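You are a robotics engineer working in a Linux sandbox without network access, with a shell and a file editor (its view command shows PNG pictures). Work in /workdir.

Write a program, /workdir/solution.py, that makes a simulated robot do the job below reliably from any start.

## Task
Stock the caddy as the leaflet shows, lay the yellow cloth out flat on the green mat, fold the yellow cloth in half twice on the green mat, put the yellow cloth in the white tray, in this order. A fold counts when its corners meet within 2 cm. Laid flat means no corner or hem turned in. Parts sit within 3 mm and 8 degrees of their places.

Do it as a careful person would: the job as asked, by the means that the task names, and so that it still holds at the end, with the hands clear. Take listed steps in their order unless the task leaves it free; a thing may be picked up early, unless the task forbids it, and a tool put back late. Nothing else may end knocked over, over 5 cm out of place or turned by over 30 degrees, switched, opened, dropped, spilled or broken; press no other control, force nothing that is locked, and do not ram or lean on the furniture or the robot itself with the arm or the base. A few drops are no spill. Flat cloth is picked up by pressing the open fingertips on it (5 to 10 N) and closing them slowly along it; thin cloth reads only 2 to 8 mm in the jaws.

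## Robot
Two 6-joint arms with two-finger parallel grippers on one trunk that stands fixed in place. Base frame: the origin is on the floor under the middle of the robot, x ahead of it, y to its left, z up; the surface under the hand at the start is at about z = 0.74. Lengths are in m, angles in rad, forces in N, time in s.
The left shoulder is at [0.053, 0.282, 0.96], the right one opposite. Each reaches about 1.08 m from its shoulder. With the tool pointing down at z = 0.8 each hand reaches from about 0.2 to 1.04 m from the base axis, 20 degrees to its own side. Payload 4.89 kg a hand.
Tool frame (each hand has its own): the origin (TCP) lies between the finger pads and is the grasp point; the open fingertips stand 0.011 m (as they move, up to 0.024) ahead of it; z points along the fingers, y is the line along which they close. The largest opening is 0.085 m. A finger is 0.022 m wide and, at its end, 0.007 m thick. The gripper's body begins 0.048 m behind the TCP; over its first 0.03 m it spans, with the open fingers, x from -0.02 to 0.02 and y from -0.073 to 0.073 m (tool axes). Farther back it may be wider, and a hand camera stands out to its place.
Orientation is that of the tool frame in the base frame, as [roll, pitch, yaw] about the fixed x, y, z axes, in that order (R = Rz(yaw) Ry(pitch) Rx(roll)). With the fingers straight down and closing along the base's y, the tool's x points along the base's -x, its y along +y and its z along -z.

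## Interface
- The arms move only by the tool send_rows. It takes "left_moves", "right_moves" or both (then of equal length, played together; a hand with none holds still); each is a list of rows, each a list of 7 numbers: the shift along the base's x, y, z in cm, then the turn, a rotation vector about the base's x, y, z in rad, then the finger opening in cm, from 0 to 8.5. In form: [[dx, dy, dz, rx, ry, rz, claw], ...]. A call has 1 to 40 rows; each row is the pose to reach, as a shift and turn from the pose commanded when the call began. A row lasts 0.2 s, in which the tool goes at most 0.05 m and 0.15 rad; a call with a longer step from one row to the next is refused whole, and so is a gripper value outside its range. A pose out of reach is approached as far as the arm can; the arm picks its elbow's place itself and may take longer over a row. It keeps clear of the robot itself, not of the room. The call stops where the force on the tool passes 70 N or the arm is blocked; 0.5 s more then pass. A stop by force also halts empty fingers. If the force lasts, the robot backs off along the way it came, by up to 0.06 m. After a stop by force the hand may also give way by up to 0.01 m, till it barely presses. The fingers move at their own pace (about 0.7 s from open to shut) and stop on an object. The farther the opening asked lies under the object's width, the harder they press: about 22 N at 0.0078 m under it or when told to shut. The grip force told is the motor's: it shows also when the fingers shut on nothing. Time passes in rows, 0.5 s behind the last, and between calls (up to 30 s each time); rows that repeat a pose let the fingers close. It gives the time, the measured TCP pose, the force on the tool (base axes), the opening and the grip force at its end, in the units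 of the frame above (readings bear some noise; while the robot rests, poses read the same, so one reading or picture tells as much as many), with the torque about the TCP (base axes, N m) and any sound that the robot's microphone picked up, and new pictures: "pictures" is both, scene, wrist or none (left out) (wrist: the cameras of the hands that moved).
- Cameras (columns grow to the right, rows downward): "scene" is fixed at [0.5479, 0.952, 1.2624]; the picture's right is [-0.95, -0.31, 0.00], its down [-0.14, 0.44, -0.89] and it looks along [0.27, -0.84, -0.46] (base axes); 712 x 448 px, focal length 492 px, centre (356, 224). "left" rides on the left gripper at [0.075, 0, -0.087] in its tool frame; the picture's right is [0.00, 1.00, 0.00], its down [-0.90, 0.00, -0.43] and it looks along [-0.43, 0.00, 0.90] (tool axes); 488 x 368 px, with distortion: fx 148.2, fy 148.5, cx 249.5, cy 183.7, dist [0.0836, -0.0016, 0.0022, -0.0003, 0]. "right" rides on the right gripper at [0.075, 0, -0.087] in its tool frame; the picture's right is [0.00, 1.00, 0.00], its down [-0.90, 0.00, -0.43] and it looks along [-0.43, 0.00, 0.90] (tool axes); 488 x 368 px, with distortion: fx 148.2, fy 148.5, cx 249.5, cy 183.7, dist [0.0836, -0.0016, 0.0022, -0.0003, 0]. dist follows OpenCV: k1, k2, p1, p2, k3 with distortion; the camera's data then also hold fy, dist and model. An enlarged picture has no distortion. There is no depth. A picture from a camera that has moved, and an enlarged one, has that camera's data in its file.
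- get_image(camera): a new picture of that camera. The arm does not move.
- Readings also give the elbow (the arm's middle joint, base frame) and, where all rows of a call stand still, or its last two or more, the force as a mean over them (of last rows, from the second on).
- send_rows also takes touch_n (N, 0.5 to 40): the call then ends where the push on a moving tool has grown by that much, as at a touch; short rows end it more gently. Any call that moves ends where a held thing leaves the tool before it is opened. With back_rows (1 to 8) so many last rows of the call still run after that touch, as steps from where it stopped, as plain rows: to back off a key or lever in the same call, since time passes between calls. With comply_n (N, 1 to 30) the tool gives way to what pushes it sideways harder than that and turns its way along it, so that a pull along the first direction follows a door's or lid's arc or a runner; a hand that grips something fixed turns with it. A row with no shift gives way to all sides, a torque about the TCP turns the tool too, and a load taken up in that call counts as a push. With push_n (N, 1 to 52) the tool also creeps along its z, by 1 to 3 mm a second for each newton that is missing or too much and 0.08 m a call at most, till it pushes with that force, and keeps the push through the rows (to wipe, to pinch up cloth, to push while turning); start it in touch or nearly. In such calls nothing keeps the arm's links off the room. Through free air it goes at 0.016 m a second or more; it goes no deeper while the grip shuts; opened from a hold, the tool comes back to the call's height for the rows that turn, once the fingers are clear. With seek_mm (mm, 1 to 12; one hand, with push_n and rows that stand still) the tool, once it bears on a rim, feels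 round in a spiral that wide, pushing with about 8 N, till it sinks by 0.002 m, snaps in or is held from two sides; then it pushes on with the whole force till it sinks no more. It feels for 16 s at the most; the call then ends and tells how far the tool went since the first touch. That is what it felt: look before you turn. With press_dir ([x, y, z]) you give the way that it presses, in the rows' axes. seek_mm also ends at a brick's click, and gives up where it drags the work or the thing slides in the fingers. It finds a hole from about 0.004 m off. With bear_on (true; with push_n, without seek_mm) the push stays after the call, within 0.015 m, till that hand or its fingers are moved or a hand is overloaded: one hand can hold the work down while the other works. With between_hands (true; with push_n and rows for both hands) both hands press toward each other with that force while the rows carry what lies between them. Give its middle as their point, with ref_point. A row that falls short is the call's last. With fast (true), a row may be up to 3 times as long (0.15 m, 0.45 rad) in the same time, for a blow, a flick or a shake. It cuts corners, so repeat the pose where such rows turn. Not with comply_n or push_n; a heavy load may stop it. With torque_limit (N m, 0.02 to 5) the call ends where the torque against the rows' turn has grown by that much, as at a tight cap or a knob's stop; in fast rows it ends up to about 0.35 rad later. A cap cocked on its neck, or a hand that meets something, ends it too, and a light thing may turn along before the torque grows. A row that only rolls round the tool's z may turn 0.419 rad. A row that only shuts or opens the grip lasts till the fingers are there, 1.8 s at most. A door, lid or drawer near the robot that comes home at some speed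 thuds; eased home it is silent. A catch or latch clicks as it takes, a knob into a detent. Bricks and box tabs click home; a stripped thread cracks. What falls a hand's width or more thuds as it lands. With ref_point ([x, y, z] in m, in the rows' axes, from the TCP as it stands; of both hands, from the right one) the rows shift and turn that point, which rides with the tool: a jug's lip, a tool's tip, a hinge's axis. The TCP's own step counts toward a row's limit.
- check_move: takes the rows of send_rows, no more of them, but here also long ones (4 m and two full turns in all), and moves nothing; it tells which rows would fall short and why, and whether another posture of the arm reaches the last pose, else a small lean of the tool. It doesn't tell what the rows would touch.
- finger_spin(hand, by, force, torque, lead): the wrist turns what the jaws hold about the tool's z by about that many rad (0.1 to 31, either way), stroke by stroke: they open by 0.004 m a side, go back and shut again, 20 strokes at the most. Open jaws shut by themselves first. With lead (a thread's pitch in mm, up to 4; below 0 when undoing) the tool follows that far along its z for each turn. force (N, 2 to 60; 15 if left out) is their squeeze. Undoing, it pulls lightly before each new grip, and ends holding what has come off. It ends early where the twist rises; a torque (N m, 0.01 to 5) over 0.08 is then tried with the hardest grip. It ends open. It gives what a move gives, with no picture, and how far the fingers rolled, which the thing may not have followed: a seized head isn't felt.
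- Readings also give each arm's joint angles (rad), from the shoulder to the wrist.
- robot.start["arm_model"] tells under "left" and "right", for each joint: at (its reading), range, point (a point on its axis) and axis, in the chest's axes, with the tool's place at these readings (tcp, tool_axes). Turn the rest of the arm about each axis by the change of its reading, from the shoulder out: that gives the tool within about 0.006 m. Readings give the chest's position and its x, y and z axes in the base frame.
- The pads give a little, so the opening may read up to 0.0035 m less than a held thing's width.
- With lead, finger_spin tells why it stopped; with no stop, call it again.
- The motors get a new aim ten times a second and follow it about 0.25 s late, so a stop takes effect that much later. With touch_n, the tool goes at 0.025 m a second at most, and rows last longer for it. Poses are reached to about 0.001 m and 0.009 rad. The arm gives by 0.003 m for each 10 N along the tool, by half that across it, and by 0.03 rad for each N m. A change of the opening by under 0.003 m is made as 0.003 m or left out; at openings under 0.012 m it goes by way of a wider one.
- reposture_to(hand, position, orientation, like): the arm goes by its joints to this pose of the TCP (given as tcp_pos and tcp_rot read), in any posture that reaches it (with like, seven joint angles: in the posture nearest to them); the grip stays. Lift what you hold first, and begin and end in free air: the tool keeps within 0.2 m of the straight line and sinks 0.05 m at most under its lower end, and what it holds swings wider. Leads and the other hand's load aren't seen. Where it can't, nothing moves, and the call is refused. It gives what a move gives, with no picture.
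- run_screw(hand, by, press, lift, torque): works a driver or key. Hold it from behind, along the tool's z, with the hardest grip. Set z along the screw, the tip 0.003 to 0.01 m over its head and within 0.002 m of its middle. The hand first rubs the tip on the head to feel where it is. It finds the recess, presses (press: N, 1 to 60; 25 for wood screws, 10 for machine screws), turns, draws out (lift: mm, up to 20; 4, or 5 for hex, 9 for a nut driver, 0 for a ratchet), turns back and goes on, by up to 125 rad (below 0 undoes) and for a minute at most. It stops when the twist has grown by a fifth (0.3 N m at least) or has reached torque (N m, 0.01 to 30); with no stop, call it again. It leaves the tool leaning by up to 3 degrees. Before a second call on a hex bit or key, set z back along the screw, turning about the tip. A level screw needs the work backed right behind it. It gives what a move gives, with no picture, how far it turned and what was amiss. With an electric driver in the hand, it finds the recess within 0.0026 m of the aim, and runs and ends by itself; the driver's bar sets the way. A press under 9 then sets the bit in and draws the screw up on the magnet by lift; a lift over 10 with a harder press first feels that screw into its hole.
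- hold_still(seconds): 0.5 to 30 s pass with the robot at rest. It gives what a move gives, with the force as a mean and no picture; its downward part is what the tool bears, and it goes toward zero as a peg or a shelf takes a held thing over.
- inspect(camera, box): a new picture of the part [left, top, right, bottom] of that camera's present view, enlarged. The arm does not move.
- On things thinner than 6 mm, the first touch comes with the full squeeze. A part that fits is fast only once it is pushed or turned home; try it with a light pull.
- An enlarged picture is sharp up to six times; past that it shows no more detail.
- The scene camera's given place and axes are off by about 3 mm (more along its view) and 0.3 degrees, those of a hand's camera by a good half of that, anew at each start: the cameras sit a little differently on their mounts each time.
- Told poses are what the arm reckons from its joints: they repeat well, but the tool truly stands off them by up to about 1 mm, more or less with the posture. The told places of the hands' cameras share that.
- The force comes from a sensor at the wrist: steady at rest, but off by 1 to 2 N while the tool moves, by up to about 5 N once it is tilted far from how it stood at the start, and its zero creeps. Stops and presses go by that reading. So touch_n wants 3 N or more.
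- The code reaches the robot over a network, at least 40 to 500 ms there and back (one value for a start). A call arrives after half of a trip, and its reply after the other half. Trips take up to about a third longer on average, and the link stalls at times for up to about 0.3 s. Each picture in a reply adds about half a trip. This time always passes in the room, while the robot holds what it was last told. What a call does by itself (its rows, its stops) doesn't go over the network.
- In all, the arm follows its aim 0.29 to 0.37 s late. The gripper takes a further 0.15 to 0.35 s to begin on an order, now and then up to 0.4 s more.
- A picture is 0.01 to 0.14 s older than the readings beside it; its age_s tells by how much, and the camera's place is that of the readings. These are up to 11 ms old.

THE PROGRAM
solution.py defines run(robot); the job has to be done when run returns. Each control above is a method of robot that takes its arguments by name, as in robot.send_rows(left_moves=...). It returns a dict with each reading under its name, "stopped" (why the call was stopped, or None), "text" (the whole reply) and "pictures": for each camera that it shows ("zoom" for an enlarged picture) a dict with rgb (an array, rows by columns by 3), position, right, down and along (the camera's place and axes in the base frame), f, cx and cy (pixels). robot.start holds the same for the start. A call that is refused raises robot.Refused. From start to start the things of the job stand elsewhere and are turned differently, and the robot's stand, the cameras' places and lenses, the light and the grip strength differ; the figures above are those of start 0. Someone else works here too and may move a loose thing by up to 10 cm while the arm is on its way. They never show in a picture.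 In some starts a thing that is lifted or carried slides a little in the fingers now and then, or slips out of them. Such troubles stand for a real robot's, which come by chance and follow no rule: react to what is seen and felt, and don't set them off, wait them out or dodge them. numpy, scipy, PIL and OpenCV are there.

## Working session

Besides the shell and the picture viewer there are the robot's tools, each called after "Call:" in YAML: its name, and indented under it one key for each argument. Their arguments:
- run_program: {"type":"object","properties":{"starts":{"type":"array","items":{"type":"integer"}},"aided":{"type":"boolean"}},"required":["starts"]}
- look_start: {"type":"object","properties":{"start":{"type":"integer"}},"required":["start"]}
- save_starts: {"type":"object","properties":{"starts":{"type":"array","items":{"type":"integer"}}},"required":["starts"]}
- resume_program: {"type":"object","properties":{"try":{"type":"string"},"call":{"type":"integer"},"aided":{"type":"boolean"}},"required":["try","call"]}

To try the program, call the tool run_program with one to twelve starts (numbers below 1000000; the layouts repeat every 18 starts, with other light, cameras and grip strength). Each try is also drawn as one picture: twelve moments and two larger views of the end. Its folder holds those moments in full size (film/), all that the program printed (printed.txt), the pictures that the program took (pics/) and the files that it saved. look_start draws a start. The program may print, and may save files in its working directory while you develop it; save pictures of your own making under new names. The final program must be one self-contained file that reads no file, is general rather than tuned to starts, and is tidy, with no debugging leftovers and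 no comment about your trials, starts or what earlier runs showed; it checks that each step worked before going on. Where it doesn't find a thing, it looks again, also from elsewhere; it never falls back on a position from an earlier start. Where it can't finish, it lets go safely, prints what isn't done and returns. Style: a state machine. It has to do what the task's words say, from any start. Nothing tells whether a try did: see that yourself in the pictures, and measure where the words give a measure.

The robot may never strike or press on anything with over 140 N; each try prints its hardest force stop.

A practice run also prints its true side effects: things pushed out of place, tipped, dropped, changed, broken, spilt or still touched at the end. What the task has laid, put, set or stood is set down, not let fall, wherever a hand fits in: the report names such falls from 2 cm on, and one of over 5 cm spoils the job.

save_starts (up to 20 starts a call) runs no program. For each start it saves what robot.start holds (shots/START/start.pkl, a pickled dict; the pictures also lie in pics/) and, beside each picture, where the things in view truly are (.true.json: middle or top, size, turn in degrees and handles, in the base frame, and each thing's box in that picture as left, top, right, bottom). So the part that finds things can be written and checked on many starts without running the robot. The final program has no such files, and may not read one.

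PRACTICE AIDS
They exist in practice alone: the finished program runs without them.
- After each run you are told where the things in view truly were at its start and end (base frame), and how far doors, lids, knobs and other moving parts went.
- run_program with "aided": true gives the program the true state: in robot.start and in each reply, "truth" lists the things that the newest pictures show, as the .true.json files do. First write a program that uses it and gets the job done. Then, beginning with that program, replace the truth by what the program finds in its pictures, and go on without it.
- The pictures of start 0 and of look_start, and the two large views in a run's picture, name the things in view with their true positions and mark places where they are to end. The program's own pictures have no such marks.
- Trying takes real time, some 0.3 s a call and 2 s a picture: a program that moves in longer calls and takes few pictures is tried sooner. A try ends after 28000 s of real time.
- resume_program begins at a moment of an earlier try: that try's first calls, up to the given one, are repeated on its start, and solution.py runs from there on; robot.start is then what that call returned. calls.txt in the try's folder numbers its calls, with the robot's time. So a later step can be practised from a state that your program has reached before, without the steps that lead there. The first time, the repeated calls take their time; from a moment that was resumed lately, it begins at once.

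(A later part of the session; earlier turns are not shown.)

Call:
run_program:
  starts: [1,2,4,5,7,8,9,10,12,13,15,16]
  aided: true

```text
start 1: the program ran to its end; ended at 583 s after 354 calls; force stops 0; side effects: none; picture: runs/041_start1/film.png
truly, at the start (base frame, m): air blower middle [0.829, 0.534, 0.802], turned 78.0 degrees; acetone dropper middle [0.76, 0.582, 0.785], turned 126.0 degrees; alcohol dropper middle [0.748, 0.435, 0.785], turned -114.0 degrees; swab tube middle [0.816, 0.217, 0.787], turned 15.0 degrees; inspection loupe middle [0.782, 0.289, 0.763], turned -80.0 degrees; lens tissue pack middle [0.706, 0.213, 0.771], turned -151.0 degrees; finger cot tub middle [0.784, 0.362, 0.765], turned 28.0 degrees; lens brush middle [0.805, 0.416, 0.786], turned -81.0 degrees; yellow cloth middle [0.774, -0.375, 0.757], its own corners [[0.737, -0.29, 0.75], [0.803, -0.334, 0.741], [0.824, -0.336, 0.752], [0.682, -0.425, 0.741]], 24% lying open; white tray top [1.061, -0.327, 0.744], turned -83.0 degrees
truly, at the end (base frame, m): air blower middle [0.97, 0.424, 0.81], turned 79.0 degrees; acetone dropper middle [0.97, 0.354, 0.793], turned 168.0 degrees; alcohol dropper middle [0.971, 0.297, 0.793], turned -71.0 degrees; swab tube middle [0.972, 0.245, 0.795], turned 15.0 degrees; inspection loupe middle [0.906, 0.432, 0.771], turned -53.0 degrees; lens tissue pack middle [0.905, 0.358, 0.779], turned -89.0 degrees; finger cot tub middle [0.905, 0.288, 0.773], turned 62.0 degrees; lens brush middle [0.905, 0.24, 0.794], turned -27.0 degrees; yellow cloth middle [1.037, -0.327, 0.748], its own corners [[0.975, -0.253, 0.747], [0.979, -0.246, 0.75], [0.976, -0.251, 0.75], [0.973, -0.25, 0.745]], 25% lying open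; green mat top [0.87, -0.02, 0.742], turned -90.0 degrees; white tray top [1.027, -0.331, 0.744], turned -82.0 degrees
truly, parts that move: brown mailer right inner wall turns from 90 (shut) to 0 (open) degrees: -0 at the start, -0 to -0 on the way, -0 at the end; brown mailer right wall top turns from 90 (shut) to 0 (open) degrees: -0 at the start, -0 to -0 on the way, -0 at the end; brown mailer right back ear turns from 90 (shut) to 0 (open) degrees: 0 at the start, 0 to 0 on the way, 0 at the end; brown mailer right outer wall turns from 90 (shut) to 0 (open) degrees: -0 at the start, -0 to -0 on the way, -0 at the end; brown mailer right front ear turns from 90 (shut) to 0 (open) degrees: -0 at the start, -0 to -0 on the way, -0 at the end
All done.

start 2: the program ran to its end; ended at 1867 s after 1000 calls; force stops 0; side effects: none; picture: runs/041_start2/film.png
truly, at the start (base frame, m): air blower middle [0.675, 0.298, 0.802], turned 11.0 degrees; acetone dropper middle [0.912, 0.545, 0.785], turned -122.0 degrees; alcohol dropper middle [0.726, 0.484, 0.785], turned 168.0 degrees; swab tube middle [0.782, 0.422, 0.787], turned -135.0 degrees; inspection loupe middle [0.601, 0.021, 0.763], turned 76.0 degrees; lens tissue pack middle [0.716, 0.566, 0.771], turned 134.0 degrees; finger cot tub middle [0.784, 0.277, 0.765], turned -65.0 degrees; lens brush middle [0.658, 0.426, 0.786], turned -96.0 degrees; yellow cloth middle [0.73, -0.333, 0.757], its own corners [[0.696, -0.244, 0.741], [0.782, -0.28, 0.742], [0.783, -0.289, 0.746], [0.622, -0.39, 0.741]], 26% lying open; green mat top [0.82, -0.02, 0.742], turned -90.0 degrees; white tray top [1.053, -0.322, 0.744], turned -55.0 degrees; cleaning caddy middle [0.89, 0.34,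 0.754], turned -90.0 degrees
truly, at the end (base frame, m): air blower middle [0.923, 0.424, 0.81], turned 20.0 degrees; acetone dropper middle [0.921, 0.356, 0.793], turned -123.0 degrees; alcohol dropper middle [0.922, 0.298, 0.793], turned 168.0 degrees; swab tube middle [0.921, 0.244, 0.795], turned -135.0 degrees; inspection loupe middle [0.856, 0.431, 0.771], turned 103.0 degrees; lens tissue pack middle [0.857, 0.359, 0.779], turned 90.0 degrees; finger cot tub middle [0.856, 0.287, 0.773], turned -14.0 degrees; lens brush middle [0.856, 0.239, 0.794], turned -44.0 degrees; yellow cloth middle [0.716, -0.049, 0.744], its own corners [[0.579, -0.201, 0.745], [0.872, -0.166, 0.748], [0.853, 0.081, 0.743], [0.577, 0.091, 0.734]], 87% lying open; green mat top [0.82, -0.02, 0.742], turned -90.0 degrees; white tray top [1.053, -0.322, 0.744], turned -55.0 degrees; cleaning caddy middle [0.89, 0.34, 0.754], turned -90.0 degrees
truly, parts that move: brown mailer right inner wall turns from 90 (shut) to 0 (open) degrees: -0 at the start, -0 to -0 on the way, -0 at the end; brown mailer right lid wing turns from 90 (shut) to 0 (open) degrees: 0 at the start, 0 to 0 on the way, 0 at the end; brown mailer right wall top turns from 90 (shut) to 0 (open) degrees: -0 at the start, -0 to -0 on the way, -0 at the end; brown mailer right outer wall turns from 90 (shut) to 0 (open) degrees: -0 at the start, -0 to -0 on the way, -0 at the end; brown mailer right back ear turns from 90 (shut) to 0 (open) degrees: 0 at the start, 0 to 0 on the way, 0 at the end
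put: stopped in row 4 (left hand): the held thing left the tool; the commanded pose is now the measured one
offer_hem: the hands don't hold the two ends of a hem
check_flat: a corner is turned in
fold_once: stopped in row 3 (right hand): the held thing left the tool; the commanded pose is now the measured one
fold_once: stopped in row 3 (left hand): the held thing left the tool; the commanded pose is now the measured one
align_hem: the hem doesn't overhang as it should
Not done: laying the cloth out flat, folding it twice, putting it in the tray

start 4: the program ran to its end; ended at 556 s after 341 calls; force stops 0; side effects: none; picture: runs/041_start4/film.png
truly, at the start (base frame, m): air blower middle [0.719, 0.278, 0.802], turned -97.0 degrees; acetone dropper middle [0.621, 0.379, 0.785], turned -100.0 degrees; alcohol dropper middle [0.65, 0.483, 0.785], turned 34.0 degrees; swab tube middle [0.785, 0.213, 0.787], turned 52.0 degrees; inspection loupe middle [0.705, 0.195, 0.763], turned -122.0 degrees; lens tissue pack middle [0.751, 0.44, 0.771], turned -11.0 degrees; finger cot tub middle [0.765, 0.13, 0.765], turned -42.0 degrees; lens brush middle [0.629, 0.302, 0.786], turned -92.0 degrees; yellow cloth middle [0.708, -0.403, 0.758], its own corners [[0.668, -0.313, 0.741], [0.75, -0.349, 0.743], [0.763, -0.375, 0.75], [0.599, -0.436, 0.741]], 27% lying open; green mat top [0.82, -0.07, 0.742], turned -90.0 degrees; white tray top [1.015, -0.374, 0.744], turned -79.0 degrees
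truly, at the end (base frame, m): air blower middle [0.922, 0.375, 0.81], turned -97.0 degrees; acetone dropper middle [0.922, 0.305, 0.793], turned -100.0 degrees; alcohol dropper middle [0.921, 0.249, 0.793], turned 34.0 degrees; swab tube middle [0.922, 0.195, 0.795], turned 51.0 degrees; inspection loupe middle [0.856, 0.382, 0.771], turned -97.0 degrees; lens tissue pack middle [0.856, 0.309, 0.779], turned -90.0 degrees; finger cot tub middle [0.856, 0.237, 0.773], turned 11.0 degrees; lens brush middle [0.855, 0.19, 0.794], turned -45.0 degrees; yellow cloth middle [1.014, -0.374, 0.749], its own corners [[0.947, -0.3, 0.748], [0.95, -0.299, 0.75], [0.947, -0.307, 0.751], [0.947, -0.299, 0.745]], 26% lying open; green mat top [0.82, -0.07, 0.742], turned -90.0 degrees; white tray top [1.015, -0.374, 0.744], turned -79.0 degrees; cleaning caddy middle [0.89, 0.29, 0.754], turned -90.0 degrees
truly, parts that move: brown mailer right inner wall turns from 90 (shut) to 0 (open) degrees: -0 at the start, -0 to -0 on the way, -0 at the end; brown mailer right wall top turns from 90 (shut) to 0 (open) degrees: -0 at the start, -0 to -0 on the way, -0 at the end; brown mailer right outer wall turns from 90 (shut) to 0 (open) degrees: -0 at the start, -0 to -0 on the way, -0 at the end
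All done.

start 5: the program ran to its end; ended at 760 s after 492 calls; force stops 0; side effects: none; picture: runs/041_start5/film.png
truly, at the start (base frame, m): air blower middle [0.781, 0.209, 0.802], turned -16.0 degrees; acetone dropper middle [0.707, 0.46, 0.785], turned -130.0 degrees; alcohol dropper middle [0.695, 0.191, 0.785], turned 140.0 degrees; swab tube middle [0.823, 0.289, 0.787], turned 0.0 degrees; inspection loupe middle [0.771, 0.308, 0.763], turned -100.0 degrees; lens tissue pack middle [0.785, 0.409, 0.771], turned 47.0 degrees; finger cot tub middle [0.786, 0.14, 0.765], turned -67.0 degrees; lens brush middle [0.689, 0.284, 0.786], turned -109.0 degrees; yellow cloth middle [0.771, -0.395, 0.758], its own corners [[0.725, -0.301, 0.741], [0.796, -0.323, 0.744], [0.807, -0.346, 0.767], [0.696, -0.52, 0.741]], 31% lying open; green mat top [0.87, -0.07, 0.742], turned -90.0 degrees; white tray top [1.092, -0.367, 0.744], turned -68.0 degrees
truly, at the end (base frame, m): air blower middle [0.971, 0.374, 0.81], turned -16.0 degrees; acetone dropper middle [0.971, 0.305, 0.793], turned -87.0 degrees; alcohol dropper middle [0.971, 0.248, 0.793], turned -177.0 degrees; swab tube middle [0.971, 0.193, 0.795], turned 34.0 degrees; inspection loupe middle [0.906, 0.382, 0.771], turned -74.0 degrees; lens tissue pack middle [0.906, 0.308, 0.779], turned 90.0 degrees; finger cot tub middle [0.906, 0.238, 0.773], turned -15.0 degrees; lens brush middle [0.906, 0.19, 0.794], turned -55.0 degrees; yellow cloth middle [1.06, -0.373, 0.749], its own corners [[0.997, -0.291, 0.746], [0.989, -0.308, 0.749], [0.989, -0.304, 0.745], [0.995, -0.302, 0.757]], 25% lying open; green mat top [0.87, -0.07, 0.742], turned -90.0 degrees; white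 tray top [1.054, -0.382, 0.744], turned -67.0 degrees
truly, parts that move: brown mailer right inner wall turns from 90 (shut) to 0 (open) degrees: -0 at the start, -0 to -0 on the way, -0 at the end; brown mailer right wall top turns from 90 (shut) to 0 (open) degrees: -0 at the start, -0 to -0 on the way, -0 at the end; brown mailer right outer wall turns from 90 (shut) to 0 (open) degrees: -0 at the start, -0 to -0 on the way, -0 at the end
check_flat: a corner is turned in
All done.

start 7: the program ran to its end; ended at 1309 s after 803 calls; force stops 0; side effects: none; picture: runs/041_start7/film.png
truly, at the start (base frame, m): air blower middle [0.815, 0.31, 0.802], turned -40.0 degrees; acetone dropper middle [0.798, 0.562, 0.785], turned 101.0 degrees; alcohol dropper middle [0.81, 0.221, 0.785], turned -75.0 degrees; swab tube middle [0.708, 0.237, 0.787], turned 93.0 degrees; inspection loupe middle [0.735, 0.331, 0.763], turned 83.0 degrees; lens tissue pack middle [0.808, 0.402, 0.771], turned 130.0 degrees; finger cot tub middle [0.704, 0.493, 0.765], turned 166.0 degrees; lens brush middle [0.803, 0.462, 0.786], turned -96.0 degrees; yellow cloth middle [0.773, -0.378, 0.759], its own corners [[0.745, -0.283, 0.741], [0.819, -0.326, 0.743], [0.809, -0.346, 0.771], [0.672, -0.433, 0.741]], 25% lying open; green mat top [0.87, -0.02, 0.742], turned -90.0 degrees; white tray top [1.007, -0.346, 0.744], turned -83.0 degrees; cleaning caddy middle [0.94, 0.34, 0.754], turned -90.0 degrees
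truly, at the end (base frame, m): air blower middle [0.972, 0.424, 0.81], turned -40.0 degrees; acetone dropper middle [0.971, 0.355, 0.793], turned 143.0 degrees; alcohol dropper middle [0.971, 0.298, 0.793], turned -32.0 degrees; swab tube middle [0.971, 0.244, 0.795], turned 94.0 degrees; inspection loupe middle [0.906, 0.431, 0.771], turned 109.0 degrees; lens tissue pack middle [0.906, 0.358, 0.779], turned 90.0 degrees; finger cot tub middle [0.906, 0.287, 0.773], turned -141.0 degrees; lens brush middle [0.905, 0.239, 0.794], turned -44.0 degrees; yellow cloth middle [0.77, -0.053, 0.744], its own corners [[0.625, -0.198, 0.746], [0.637, 0.092, 0.746], [0.914, 0.079, 0.752], [0.92, -0.181, 0.745]], 89% lying open; green mat top [0.87, -0.02, 0.742], turned -90.0 degrees; white tray top [1.007, -0.346, 0.744], turned -83.0 degrees
truly, parts that move: brown mailer right inner wall turns from 90 (shut) to 0 (open) degrees: -0 at the start, -0 to -0 on the way, -0 at the end; brown mailer right lid wing turns from 90 (shut) to 0 (open) degrees: 0 at the start, 0 to 0 on the way, 0 at the end; brown mailer right back ear turns from 90 (shut) to 0 (open) degrees: 0 at the start, 0 to 0 on the way, 0 at the end
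check_flat: a corner is turned in
second_corner: the cloth hangs bunched
first_corner: the cloth hangs bunched
check_flat: the cloth doesn't lie as it should
align_hem: the hem doesn't overhang as it should
Not done: laying the cloth out flat, folding it twice, putting it in the tray

start 8: the program ran to its end; ended at 562 s after 348 calls; force stops 0; side effects: none; picture: runs/041_start8/film.png
truly, at the start (base frame, m): air blower middle [0.771, 0.219, 0.802], turned -117.0 degrees; acetone dropper middle [0.771, 0.43, 0.785], turned -159.0 degrees; alcohol dropper middle [0.758, 0.141, 0.785], turned -93.0 degrees; swab tube middle [0.733, 0.493, 0.787], turned -97.0 degrees; inspection loupe middle [0.654, 0.203, 0.763], turned -70.0 degrees; lens tissue pack middle [0.618, 0.311, 0.771], turned 104.0 degrees; finger cot tub middle [0.683, 0.374, 0.765], turned -55.0 degrees; lens brush middle [0.764, 0.288, 0.786], turned -69.0 degrees; yellow cloth middle [0.733, -0.369, 0.759], its own corners [[0.694, -0.279, 0.741], [0.772, -0.318, 0.742], [0.783, -0.343, 0.754], [0.63, -0.43, 0.741]], 28% lying open; green mat top [0.82, -0.07, 0.742], turned -90.0 degrees; white tray top [0.958, -0.396, 0.744], turned -89.0 degrees
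truly, at the end (base frame, m): air blower middle [0.921, 0.375, 0.81], turned -117.0 degrees; acetone dropper middle [0.922, 0.306, 0.793], turned -158.0 degrees; alcohol dropper middle [0.923, 0.249, 0.793], turned -92.0 degrees; swab tube middle [0.925, 0.195, 0.795], turned -95.0 degrees; inspection loupe middle [0.854, 0.381, 0.771], turned -41.0 degrees; lens tissue pack middle [0.855, 0.305, 0.779], turned 91.0 degrees; finger cot tub middle [0.857, 0.236, 0.773], turned -3.0 degrees; lens brush middle [0.858, 0.188, 0.794], turned -26.0 degrees; yellow cloth middle [0.959, -0.397, 0.749], its own corners [[0.887, -0.327, 0.748], [0.895, -0.32, 0.751], [0.893, -0.331, 0.756], [0.887, -0.326, 0.746]], 25% lying open; green mat top [0.82, -0.07, 0.742], turned -90.0 degrees; white tray top [0.958, -0.396, 0.744], turned -89.0 degrees; cleaning caddy middle [0.89, 0.289, 0.754], turned -89.0 degrees
truly, parts that move: brown mailer right inner wall turns from 90 (shut) to 0 (open) degrees: -0 at the start, -0 to -0 on the way, -0 at the end; brown mailer right wall top turns from 90 (shut) to 0 (open) degrees: -0 at the start, -0 to -0 on the way, -0 at the end; brown mailer right lid wing turns from 90 (shut) to 0 (open) degrees: 0 at the start, 0 to 0 on the way, 0 at the end
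All done.

start 9: the program ran to its end; ended at 939 s after 590 calls; force stops 0; side effects: none; picture: runs/041_start9/film.png
truly, at the start (base frame, m): air blower middle [0.709, 0.272, 0.802], turned 57.0 degrees; acetone dropper middle [0.805, 0.45, 0.785], turned -109.0 degrees; alcohol dropper middle [0.752, 0.354, 0.785], turned 64.0 degrees; swab tube middle [0.7, 0.594, 0.787], turned 168.0 degrees; inspection loupe middle [0.832, 0.269, 0.763], turned 149.0 degrees; lens tissue pack middle [0.827, 0.598, 0.771], turned 101.0 degrees; finger cot tub middle [0.727, 0.415, 0.765], turned 109.0 degrees; lens brush middle [0.819, 0.521, 0.786], turned -87.0 degrees; yellow cloth middle [0.787, -0.271, 0.758], its own corners [[0.751, -0.176, 0.741], [0.821, -0.203, 0.743], [0.835, -0.226, 0.755], [0.692, -0.365, 0.741]], 26% lying open; green mat top [0.87, 0.03, 0.742], turned -90.0 degrees; white tray top [1.056, -0.307, 0.744], turned -88.0 degrees
truly, at the end (base frame, m): air blower middle [0.971, 0.474, 0.81], turned 58.0 degrees; acetone dropper middle [0.971, 0.404, 0.793], turned -75.0 degrees; alcohol dropper middle [0.971, 0.347, 0.793], turned 107.0 degrees; swab tube middle [0.971, 0.293, 0.795], turned -149.0 degrees; inspection loupe middle [0.905, 0.481, 0.771], turned 174.0 degrees; lens tissue pack middle [0.906, 0.409, 0.779], turned 90.0 degrees; finger cot tub middle [0.906, 0.337, 0.773], turned 161.0 degrees; lens brush middle [0.906, 0.289, 0.794], turned -36.0 degrees; yellow cloth middle [0.815, -0.041, 0.747], its own corners [[0.905, -0.127, 0.745], [0.895, 0.146, 0.748], [0.918, -0.137, 0.743], [0.63, -0.128, 0.756]], 50% lying open; green mat top [0.87, 0.03, 0.742], turned -90.0 degrees; white tray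 top [1.056, -0.307, 0.744], turned -88.0 degrees
truly, parts that move: brown mailer right inner wall turns from 90 (shut) to 0 (open) degrees: -0 at the start, -0 to -0 on the way, -0 at the end; brown mailer right lid wing turns from 90 (shut) to 0 (open) degrees: 0 at the start, 0 to 0 on the way, 0 at the end
align_hem: the hem doesn't overhang as it should
first_corner: no corner trails open
align_hem: the near hem isn't straight
recover: stopped in row 4 (right hand): the arm was blocked (forearm on something outside); the commanded pose is now the measured one
recover: stopped in row 3 (right hand): the arm was blocked (forearm on something outside); the commanded pose is now the measured one
recover: stopped in row 3 (right hand): the arm was blocked (forearm on something outside); the commanded pose is now the measured one
recover: stopped in row 3 (right hand): the arm was blocked (forearm on something outside); the commanded pose is now the measured one
Not done: laying the cloth out flat, folding it twice, putting it in the tray

start 10: the program ran to its end; ended at 942 s after 588 calls; force stops 0; side effects: none; picture: runs/041_start10/film.png
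truly, at the start (base frame, m): air blower middle [0.734, 0.259, 0.802], turned 102.0 degrees; acetone dropper middle [0.725, 0.153, 0.785], turned 93.0 degrees; alcohol dropper middle [0.834, 0.199, 0.785], turned -170.0 degrees; swab tube middle [0.687, 0.407, 0.787], turned 177.0 degrees; inspection loupe middle [0.82, 0.273, 0.763], turned -50.0 degrees; lens tissue pack middle [0.787, 0.384, 0.771], turned 70.0 degrees; finger cot tub middle [0.778, 0.156, 0.765], turned -6.0 degrees; lens brush middle [0.678, 0.325, 0.786], turned -95.0 degrees; yellow cloth middle [0.754, -0.436, 0.761], its own corners [[0.717, -0.351, 0.748], [0.794, -0.381, 0.741], [0.807, -0.393, 0.754], [0.671, -0.487, 0.741]], 24% lying open; green mat top [0.87, -0.07, 0.742], turned -90.0 degrees; white tray top [0.981, -0.402, 0.744], turned -92.0 degrees; white tray middle [0.981, -0.402, 0.752], turned -92.0 degrees
truly, at the end (base frame, m): air blower middle [0.973, 0.375, 0.81], turned 106.0 degrees; acetone dropper middle [0.976, 0.305, 0.793], turned 122.0 degrees; alcohol dropper middle [0.98, 0.249, 0.793], turned -124.0 degrees; swab tube middle [0.983, 0.194, 0.795], turned -146.0 degrees; inspection loupe middle [0.907, 0.377, 0.771], turned -15.0 degrees; lens tissue pack middle [0.911, 0.303, 0.779], turned 93.0 degrees; finger cot tub middle [0.914, 0.235, 0.773], turned 48.0 degrees; lens brush middle [0.918, 0.186, 0.794], turned -42.0 degrees; yellow cloth middle [0.784, -0.108, 0.747], its own corners [[0.702, -0.106, 0.758], [0.642, -0.218, 0.728], [0.916, -0.232, 0.746], [0.946, -0.008, 0.746]], 70% lying open; green mat top [0.87, -0.07, 0.742], turned -90.0 degrees; white tray top [0.981, -0.402, 0.744], turned -92.0 degrees
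truly, parts that move: brown mailer right inner wall turns from 90 (shut) to 0 (open) degrees: -0 at the start, -0 to -0 on the way, -0 at the end; brown mailer right wall top turns from 90 (shut) to 0 (open) degrees: -0 at the start, -0 to -0 on the way, -0 at the end; brown mailer right outer wall turns from 90 (shut) to 0 (open) degrees: -0 at the start, -0 to -0 on the way, -0 at the end
first_corner: the cloth hangs bunched
first_corner: the cloth doesn't show
align_hem: the near hem isn't straight
check_flat: a corner is turned in
align_hem: the near hem isn't straight
Not done: laying the cloth out flat, folding it twice, putting it in the tray

start 12: the program ran to its end; ended at 438 s after 203 calls; force stops 0; side effects: none; picture: runs/041_start12/film.png
truly, at the start (base frame, m): air blower middle [0.679, 0.272, 0.802], turned 70.0 degrees; acetone dropper middle [0.778, 0.231, 0.785], turned -68.0 degrees; alcohol dropper middle [0.637, 0.196, 0.785], turned -85.0 degrees; swab tube middle [0.749, 0.386, 0.787], turned 45.0 degrees; inspection loupe middle [0.746, 0.445, 0.763], turned -90.0 degrees; lens tissue pack middle [0.773, 0.527, 0.771], turned -158.0 degrees; finger cot tub middle [0.688, 0.181, 0.765], turned 7.0 degrees; lens brush middle [0.686, 0.385, 0.786], turned -54.0 degrees; yellow cloth middle [0.72, -0.392, 0.758], its own corners [[0.67, -0.303, 0.747], [0.749, -0.299, 0.741], [0.777, -0.355, 0.747], [0.67, -0.495, 0.741]], 28% lying open; green mat top [0.82, -0.02, 0.742], turned -90.0 degrees; white tray top [0.992, -0.363, 0.744], turned -79.0 degrees
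truly, at the end (base frame, m): air blower middle [0.921, 0.426, 0.81], turned 70.0 degrees; acetone dropper middle [0.921, 0.356, 0.793], turned -68.0 degrees; alcohol dropper middle [0.921, 0.299, 0.793], turned -86.0 degrees; swab tube middle [0.881, 0.366, 0.781], turned 7.0 degrees; inspection loupe middle [0.855, 0.432, 0.771], turned -70.0 degrees; lens tissue pack middle [0.709, -0.019, 0.773], turned 159.0 degrees; finger cot tub middle [0.688, 0.181, 0.765], turned 7.0 degrees; lens brush middle [0.686, 0.385, 0.786], turned -54.0 degrees; yellow cloth middle [0.72, -0.392, 0.758], its own corners [[0.67, -0.303, 0.747], [0.749, -0.299, 0.741], [0.777, -0.355, 0.747], [0.67, -0.495, 0.741]], 28% lying open; green mat top [0.82, -0.02, 0.742], turned -90.0 degrees; white tray top [0.992, -0.363, 0.744], turned -79.0 degrees; cleaning caddy middle [0.89, 0.34, 0.754], turned -90.0 degrees
truly, parts that move: brown mailer right inner wall turns from 90 (shut) to 0 (open) degrees: -0 at the start, -0 to -0 on the way, -0 at the end; brown mailer right wall top turns from 90 (shut) to 0 (open) degrees: -0 at the start, -0 to -0 on the way, -0 at the end; brown mailer right outer wall turns from 90 (shut) to 0 (open) degrees: -0 at the start, -0 to -0 on the way, -0 at the end
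put: the lens tissue pack doesn't go into its pocket
put: the lens tissue pack doesn't go into its pocket
put: stopped in row 8 (left hand): the held thing left the tool; the commanded pose is now the measured one
put: the caddy isn't where it was
recover: stopped in row 14 (left hand): the held thing left the tool; the commanded pose is now the measured one
Not done: stocking the lens tissue pack, stocking the finger cot tub, stocking the lens brush, laying the cloth out flat, folding it twice, putting it in the tray

start 13: the program ran to its end; ended at 627 s after 365 calls; force stops 0; side effects: pressed on wally- with the arm or base; picture: runs/041_start13/film.png
truly, at the start (base frame, m): air blower middle [0.806, 0.394, 0.802], turned -130.0 degrees; acetone dropper middle [0.722, 0.611, 0.785], turned -41.0 degrees; alcohol dropper middle [0.688, 0.271, 0.785], turned -43.0 degrees; swab tube middle [0.787, 0.563, 0.787], turned -155.0 degrees; inspection loupe middle [0.791, 0.263, 0.763], turned -55.0 degrees; lens tissue pack middle [0.879, 0.571, 0.771], turned 177.0 degrees; finger cot tub middle [0.716, 0.395, 0.765], turned -154.0 degrees; lens brush middle [0.817, 0.481, 0.786], turned -117.0 degrees; yellow cloth middle [0.781, -0.27, 0.76], its own corners [[0.754, -0.182, 0.741], [0.827, -0.222, 0.742], [0.833, -0.233, 0.752], [0.67, -0.313, 0.741]], 24% lying open; green mat top [0.87, 0.03, 0.742], turned -90.0 degrees; white tray top [1.002, -0.316, 0.744], turned -107.0 degrees
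truly, at the end (base frame, m): air blower middle [0.973, 0.475, 0.81], turned -129.0 degrees; acetone dropper middle [0.972, 0.404, 0.793], turned 2.0 degrees; alcohol dropper middle [0.973, 0.348, 0.793], turned 0.0 degrees; swab tube middle [0.974, 0.294, 0.795], turned -111.0 degrees; inspection loupe middle [0.906, 0.481, 0.771], turned -29.0 degrees; lens tissue pack middle [0.908, 0.409, 0.779], turned 91.0 degrees; finger cot tub middle [0.908, 0.337, 0.773], turned -102.0 degrees; lens brush middle [0.907, 0.289, 0.794], turned -66.0 degrees; yellow cloth middle [0.871, 0.029, 0.743], its own corners [[0.722, 0.176, 0.743], [1.02, 0.176, 0.745], [1.02, -0.117, 0.743], [0.725, -0.115, 0.743]], 99% lying open; green mat top [0.87, 0.03, 0.742], turned -90.0 degrees; white tray top [1.002, -0.316, 0.744], turned -107.0 degrees
truly, parts that move: brown mailer right inner wall turns from 90 (shut) to 0 (open) degrees: -0 at the start, -0 to -0 on the way, -0 at the end; brown mailer right wall top turns from 90 (shut) to 0 (open) degrees: -0 at the start, -0 to -0 on the way, -0 at the end; brown mailer right outer wall turns from 90 (shut) to 0 (open) degrees: -0 at the start, -0 to -0 on the way, -0 at the end; brown mailer right back ear turns from 90 (shut) to 0 (open) degrees: 0 at the start, 0 to 0 on the way, 0 at the end
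check_flat: a corner is turned in
recover: stopped in row 4 (right hand): the arm was blocked (forearm on something outside); the commanded pose is now the measured one
recover: stopped in row 3 (right hand): the arm was blocked (forearm on something outside); the commanded pose is now the measured one
recover: stopped in row 3 (right hand): the arm was blocked (forearm on something outside); the commanded pose is now the measured one
recover: stopped in row 2 (right hand): the arm was blocked (forearm on something outside); the commanded pose is now the measured one
recover: stopped in row 3 (right hand): the arm was blocked (forearm on something outside); the commanded pose is now the measured one
recover: stopped in row 3 (right hand): the arm was blocked (forearm on something outside); the commanded pose is now the measured one
Not done: laying the cloth out flat, folding it twice, putting it in the tray

start 15: the program ran to its end; ended at 565 s after 342 calls; force stops 0; side effects: none; picture: runs/041_start15/film.png
truly, at the start (base frame, m): air blower middle [0.759, 0.368, 0.802], turned 1.0 degrees; acetone dropper middle [0.714, 0.24, 0.785], turned -163.0 degrees; alcohol dropper middle [0.642, 0.5, 0.785], turned -103.0 degrees; swab tube middle [0.651, 0.339, 0.787], turned 159.0 degrees; inspection loupe middle [0.78, 0.459, 0.763], turned -40.0 degrees; lens tissue pack middle [0.708, 0.457, 0.771], turned -65.0 degrees; finger cot tub middle [0.777, 0.255, 0.765], turned -57.0 degrees; lens brush middle [0.633, 0.414, 0.786], turned -116.0 degrees; yellow cloth middle [0.731, -0.31, 0.759], its own corners [[0.7, -0.223, 0.749], [0.776, -0.261, 0.741], [0.789, -0.271, 0.763], [0.63, -0.357, 0.741]], 27% lying open; green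 mat top [0.82, -0.02, 0.742], turned -90.0 degrees; white tray top [0.974, -0.36, 0.744], turned -95.0 degrees; cleaning caddy middle [0.89, 0.34, 0.754], turned -90.0 degrees; white tray middle [0.974, -0.36, 0.752], turned -95.0 degrees
truly, at the end (base frame, m): air blower middle [0.922, 0.426, 0.81], turned 1.0 degrees; acetone dropper middle [0.921, 0.356, 0.793], turned -162.0 degrees; alcohol dropper middle [0.921, 0.299, 0.793], turned -103.0 degrees; swab tube middle [0.922, 0.245, 0.795], turned 159.0 degrees; inspection loupe middle [0.856, 0.431, 0.771], turned -14.0 degrees; lens tissue pack middle [0.857, 0.358, 0.779], turned -90.0 degrees; finger cot tub middle [0.857, 0.287, 0.773], turned -5.0 degrees; lens brush middle [0.855, 0.24, 0.794], turned -63.0 degrees; yellow cloth middle [0.977, -0.359, 0.75], its own corners [[0.915, -0.282, 0.747], [0.917, -0.279, 0.749], [0.915, -0.284, 0.752], [0.915, -0.282, 0.745]], 24% lying open; green mat top [0.82, -0.02, 0.742], turned -90.0 degrees; white tray top [0.974, -0.36, 0.744], turned -95.0 degrees; cleaning caddy middle [0.89, 0.34, 0.754], turned -90.0 degrees
truly, parts that move: brown mailer right inner wall turns from 90 (shut) to 0 (open) degrees: -0 at the start, -0 to -0 on the way, -0 at the end; brown mailer right back ear turns from 90 (shut) to 0 (open) degrees: 0 at the start, 0 to 0 on the way, 0 at the end; brown mailer right lid wing turns from 90 (shut) to 0 (open) degrees: 0 at the start, 0 to 0 on the way, 0 at the end
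All done.

start 16: the program ran to its end; ended at 1098 s after 648 calls; force stops 0; side effects: none; picture: runs/041_start16/film.png
truly, at the start (base frame, m): air blower middle [0.794, 0.257, 0.802], turned -64.0 degrees; acetone dropper middle [0.699, 0.428, 0.785], turned -167.0 degrees; alcohol dropper middle [0.662, 0.134, 0.785], turned -87.0 degrees; swab tube middle [0.783, 0.162, 0.787], turned 123.0 degrees; inspection loupe middle [0.707, 0.202, 0.763], turned -107.0 degrees; lens tissue pack middle [0.778, 0.399, 0.771], turned -89.0 degrees; finger cot tub middle [0.715, 0.139, 0.765], turned -90.0 degrees; lens brush middle [0.727, 0.345, 0.786], turned -80.0 degrees; yellow cloth middle [0.775, -0.428, 0.759], its own corners [[0.732, -0.338, 0.746], [0.802, -0.37, 0.741], [0.82, -0.393, 0.755], [0.683, -0.495, 0.744]], 27% lying open; green mat top [0.87, -0.07, 0.742], turned -90.0 degrees; white tray top [0.998, -0.416, 0.744], turned -94.0 degrees
truly, at the end (base frame, m): air blower middle [0.971, 0.374, 0.81], turned -64.0 degrees; acetone dropper middle [0.971, 0.304, 0.793], turned -140.0 degrees; alcohol dropper middle [0.971, 0.247, 0.793], turned -44.0 degrees; swab tube middle [0.971, 0.193, 0.795], turned 158.0 degrees; inspection loupe middle [0.907, 0.382, 0.771], turned -81.0 degrees; lens tissue pack middle [0.906, 0.309, 0.779], turned -90.0 degrees; finger cot tub middle [0.905, 0.237, 0.773], turned -39.0 degrees; lens brush middle [0.906, 0.19, 0.794], turned -29.0 degrees; yellow cloth middle [0.807, -0.087, 0.759], its own corners [[0.787, -0.067, 0.743], [0.798, -0.04, 0.743], [0.843, -0.032, 0.792], [0.825, -0.277, 0.741]], 38% lying open; green mat top [0.87, -0.07, 0.742], turned -90.0 degrees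; white tray top [0.998, -0.416, 0.744], turned -94.0 degrees
truly, parts that move: brown mailer right inner wall turns from 90 (shut) to 0 (open) degrees: -0 at the start, -0 to -0 on the way, -0 at the end; brown mailer right wall top turns from 90 (shut) to 0 (open) degrees: -0 at the start, -0 to -0 on the way, -0 at the end; brown mailer right front ear turns from 90 (shut) to 0 (open) degrees: -0 at the start, -0 to -0 on the way, -0 at the end
take: the inspection loupe has moved
check_flat: a corner is turned in
check_flat: a corner is turned in
second_corner: the second corner doesn't trail open
first_corner: the left hand fell short
offer_hem: the hands don't hold the two ends of a hem
Not done: laying the cloth out flat, folding it twice, putting it in the tray
```

```bash
cd /workdir; ls; wc -l src/*.py
```

```text
build.py
dev.py
lg.sh
mont.py
pics
rs.py
runs
shots
sm.py
solution.py
src
start0
t1.py
t2.py
t3.py
t4.py
tmp
zl.py
zr.py
zs.py
zz.py
   311 src/base.py
    80 src/base0.py
   239 src/cl3.py
   233 src/cl4.py
   259 src/cl5.py
   409 src/cloth.py
    48 src/clv.py
    36 src/colour.py
    16 src/drive.py
    25 src/exp1.py
    22 src/exp10.py
    28 src/exp11.py
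    30 src/exp12.py
    44 src/exp13.py
    35 src/exp14.py
    37 src/exp15.py
    41 src/exp16.py
    31 src/exp17.py
    30 src/exp18.py
    21 src/exp19.py
    93 src/exp2.py
    24 src/exp20.py
    12 src/exp21.py
     9 src/exp22.py
    32 src/exp23.py
    10 src/exp24.py
    28 src/exp25.py
    26 src/exp26.py
   213 src/exp3.py
    24 src/exp4.py
    29 src/exp5.py
    51 src/exp6.py
    16 src/exp7.py
    24 src/exp8.py
    49 src/exp9.py
    23 src/f2.py
   172 src/hands.py
   285 src/items.py
     1 src/keys.py
    34 src/main.py
    12 src/res.py
   136 src/sight.py
     1 src/st.py
   390 src/stock.py
  3669 total
```

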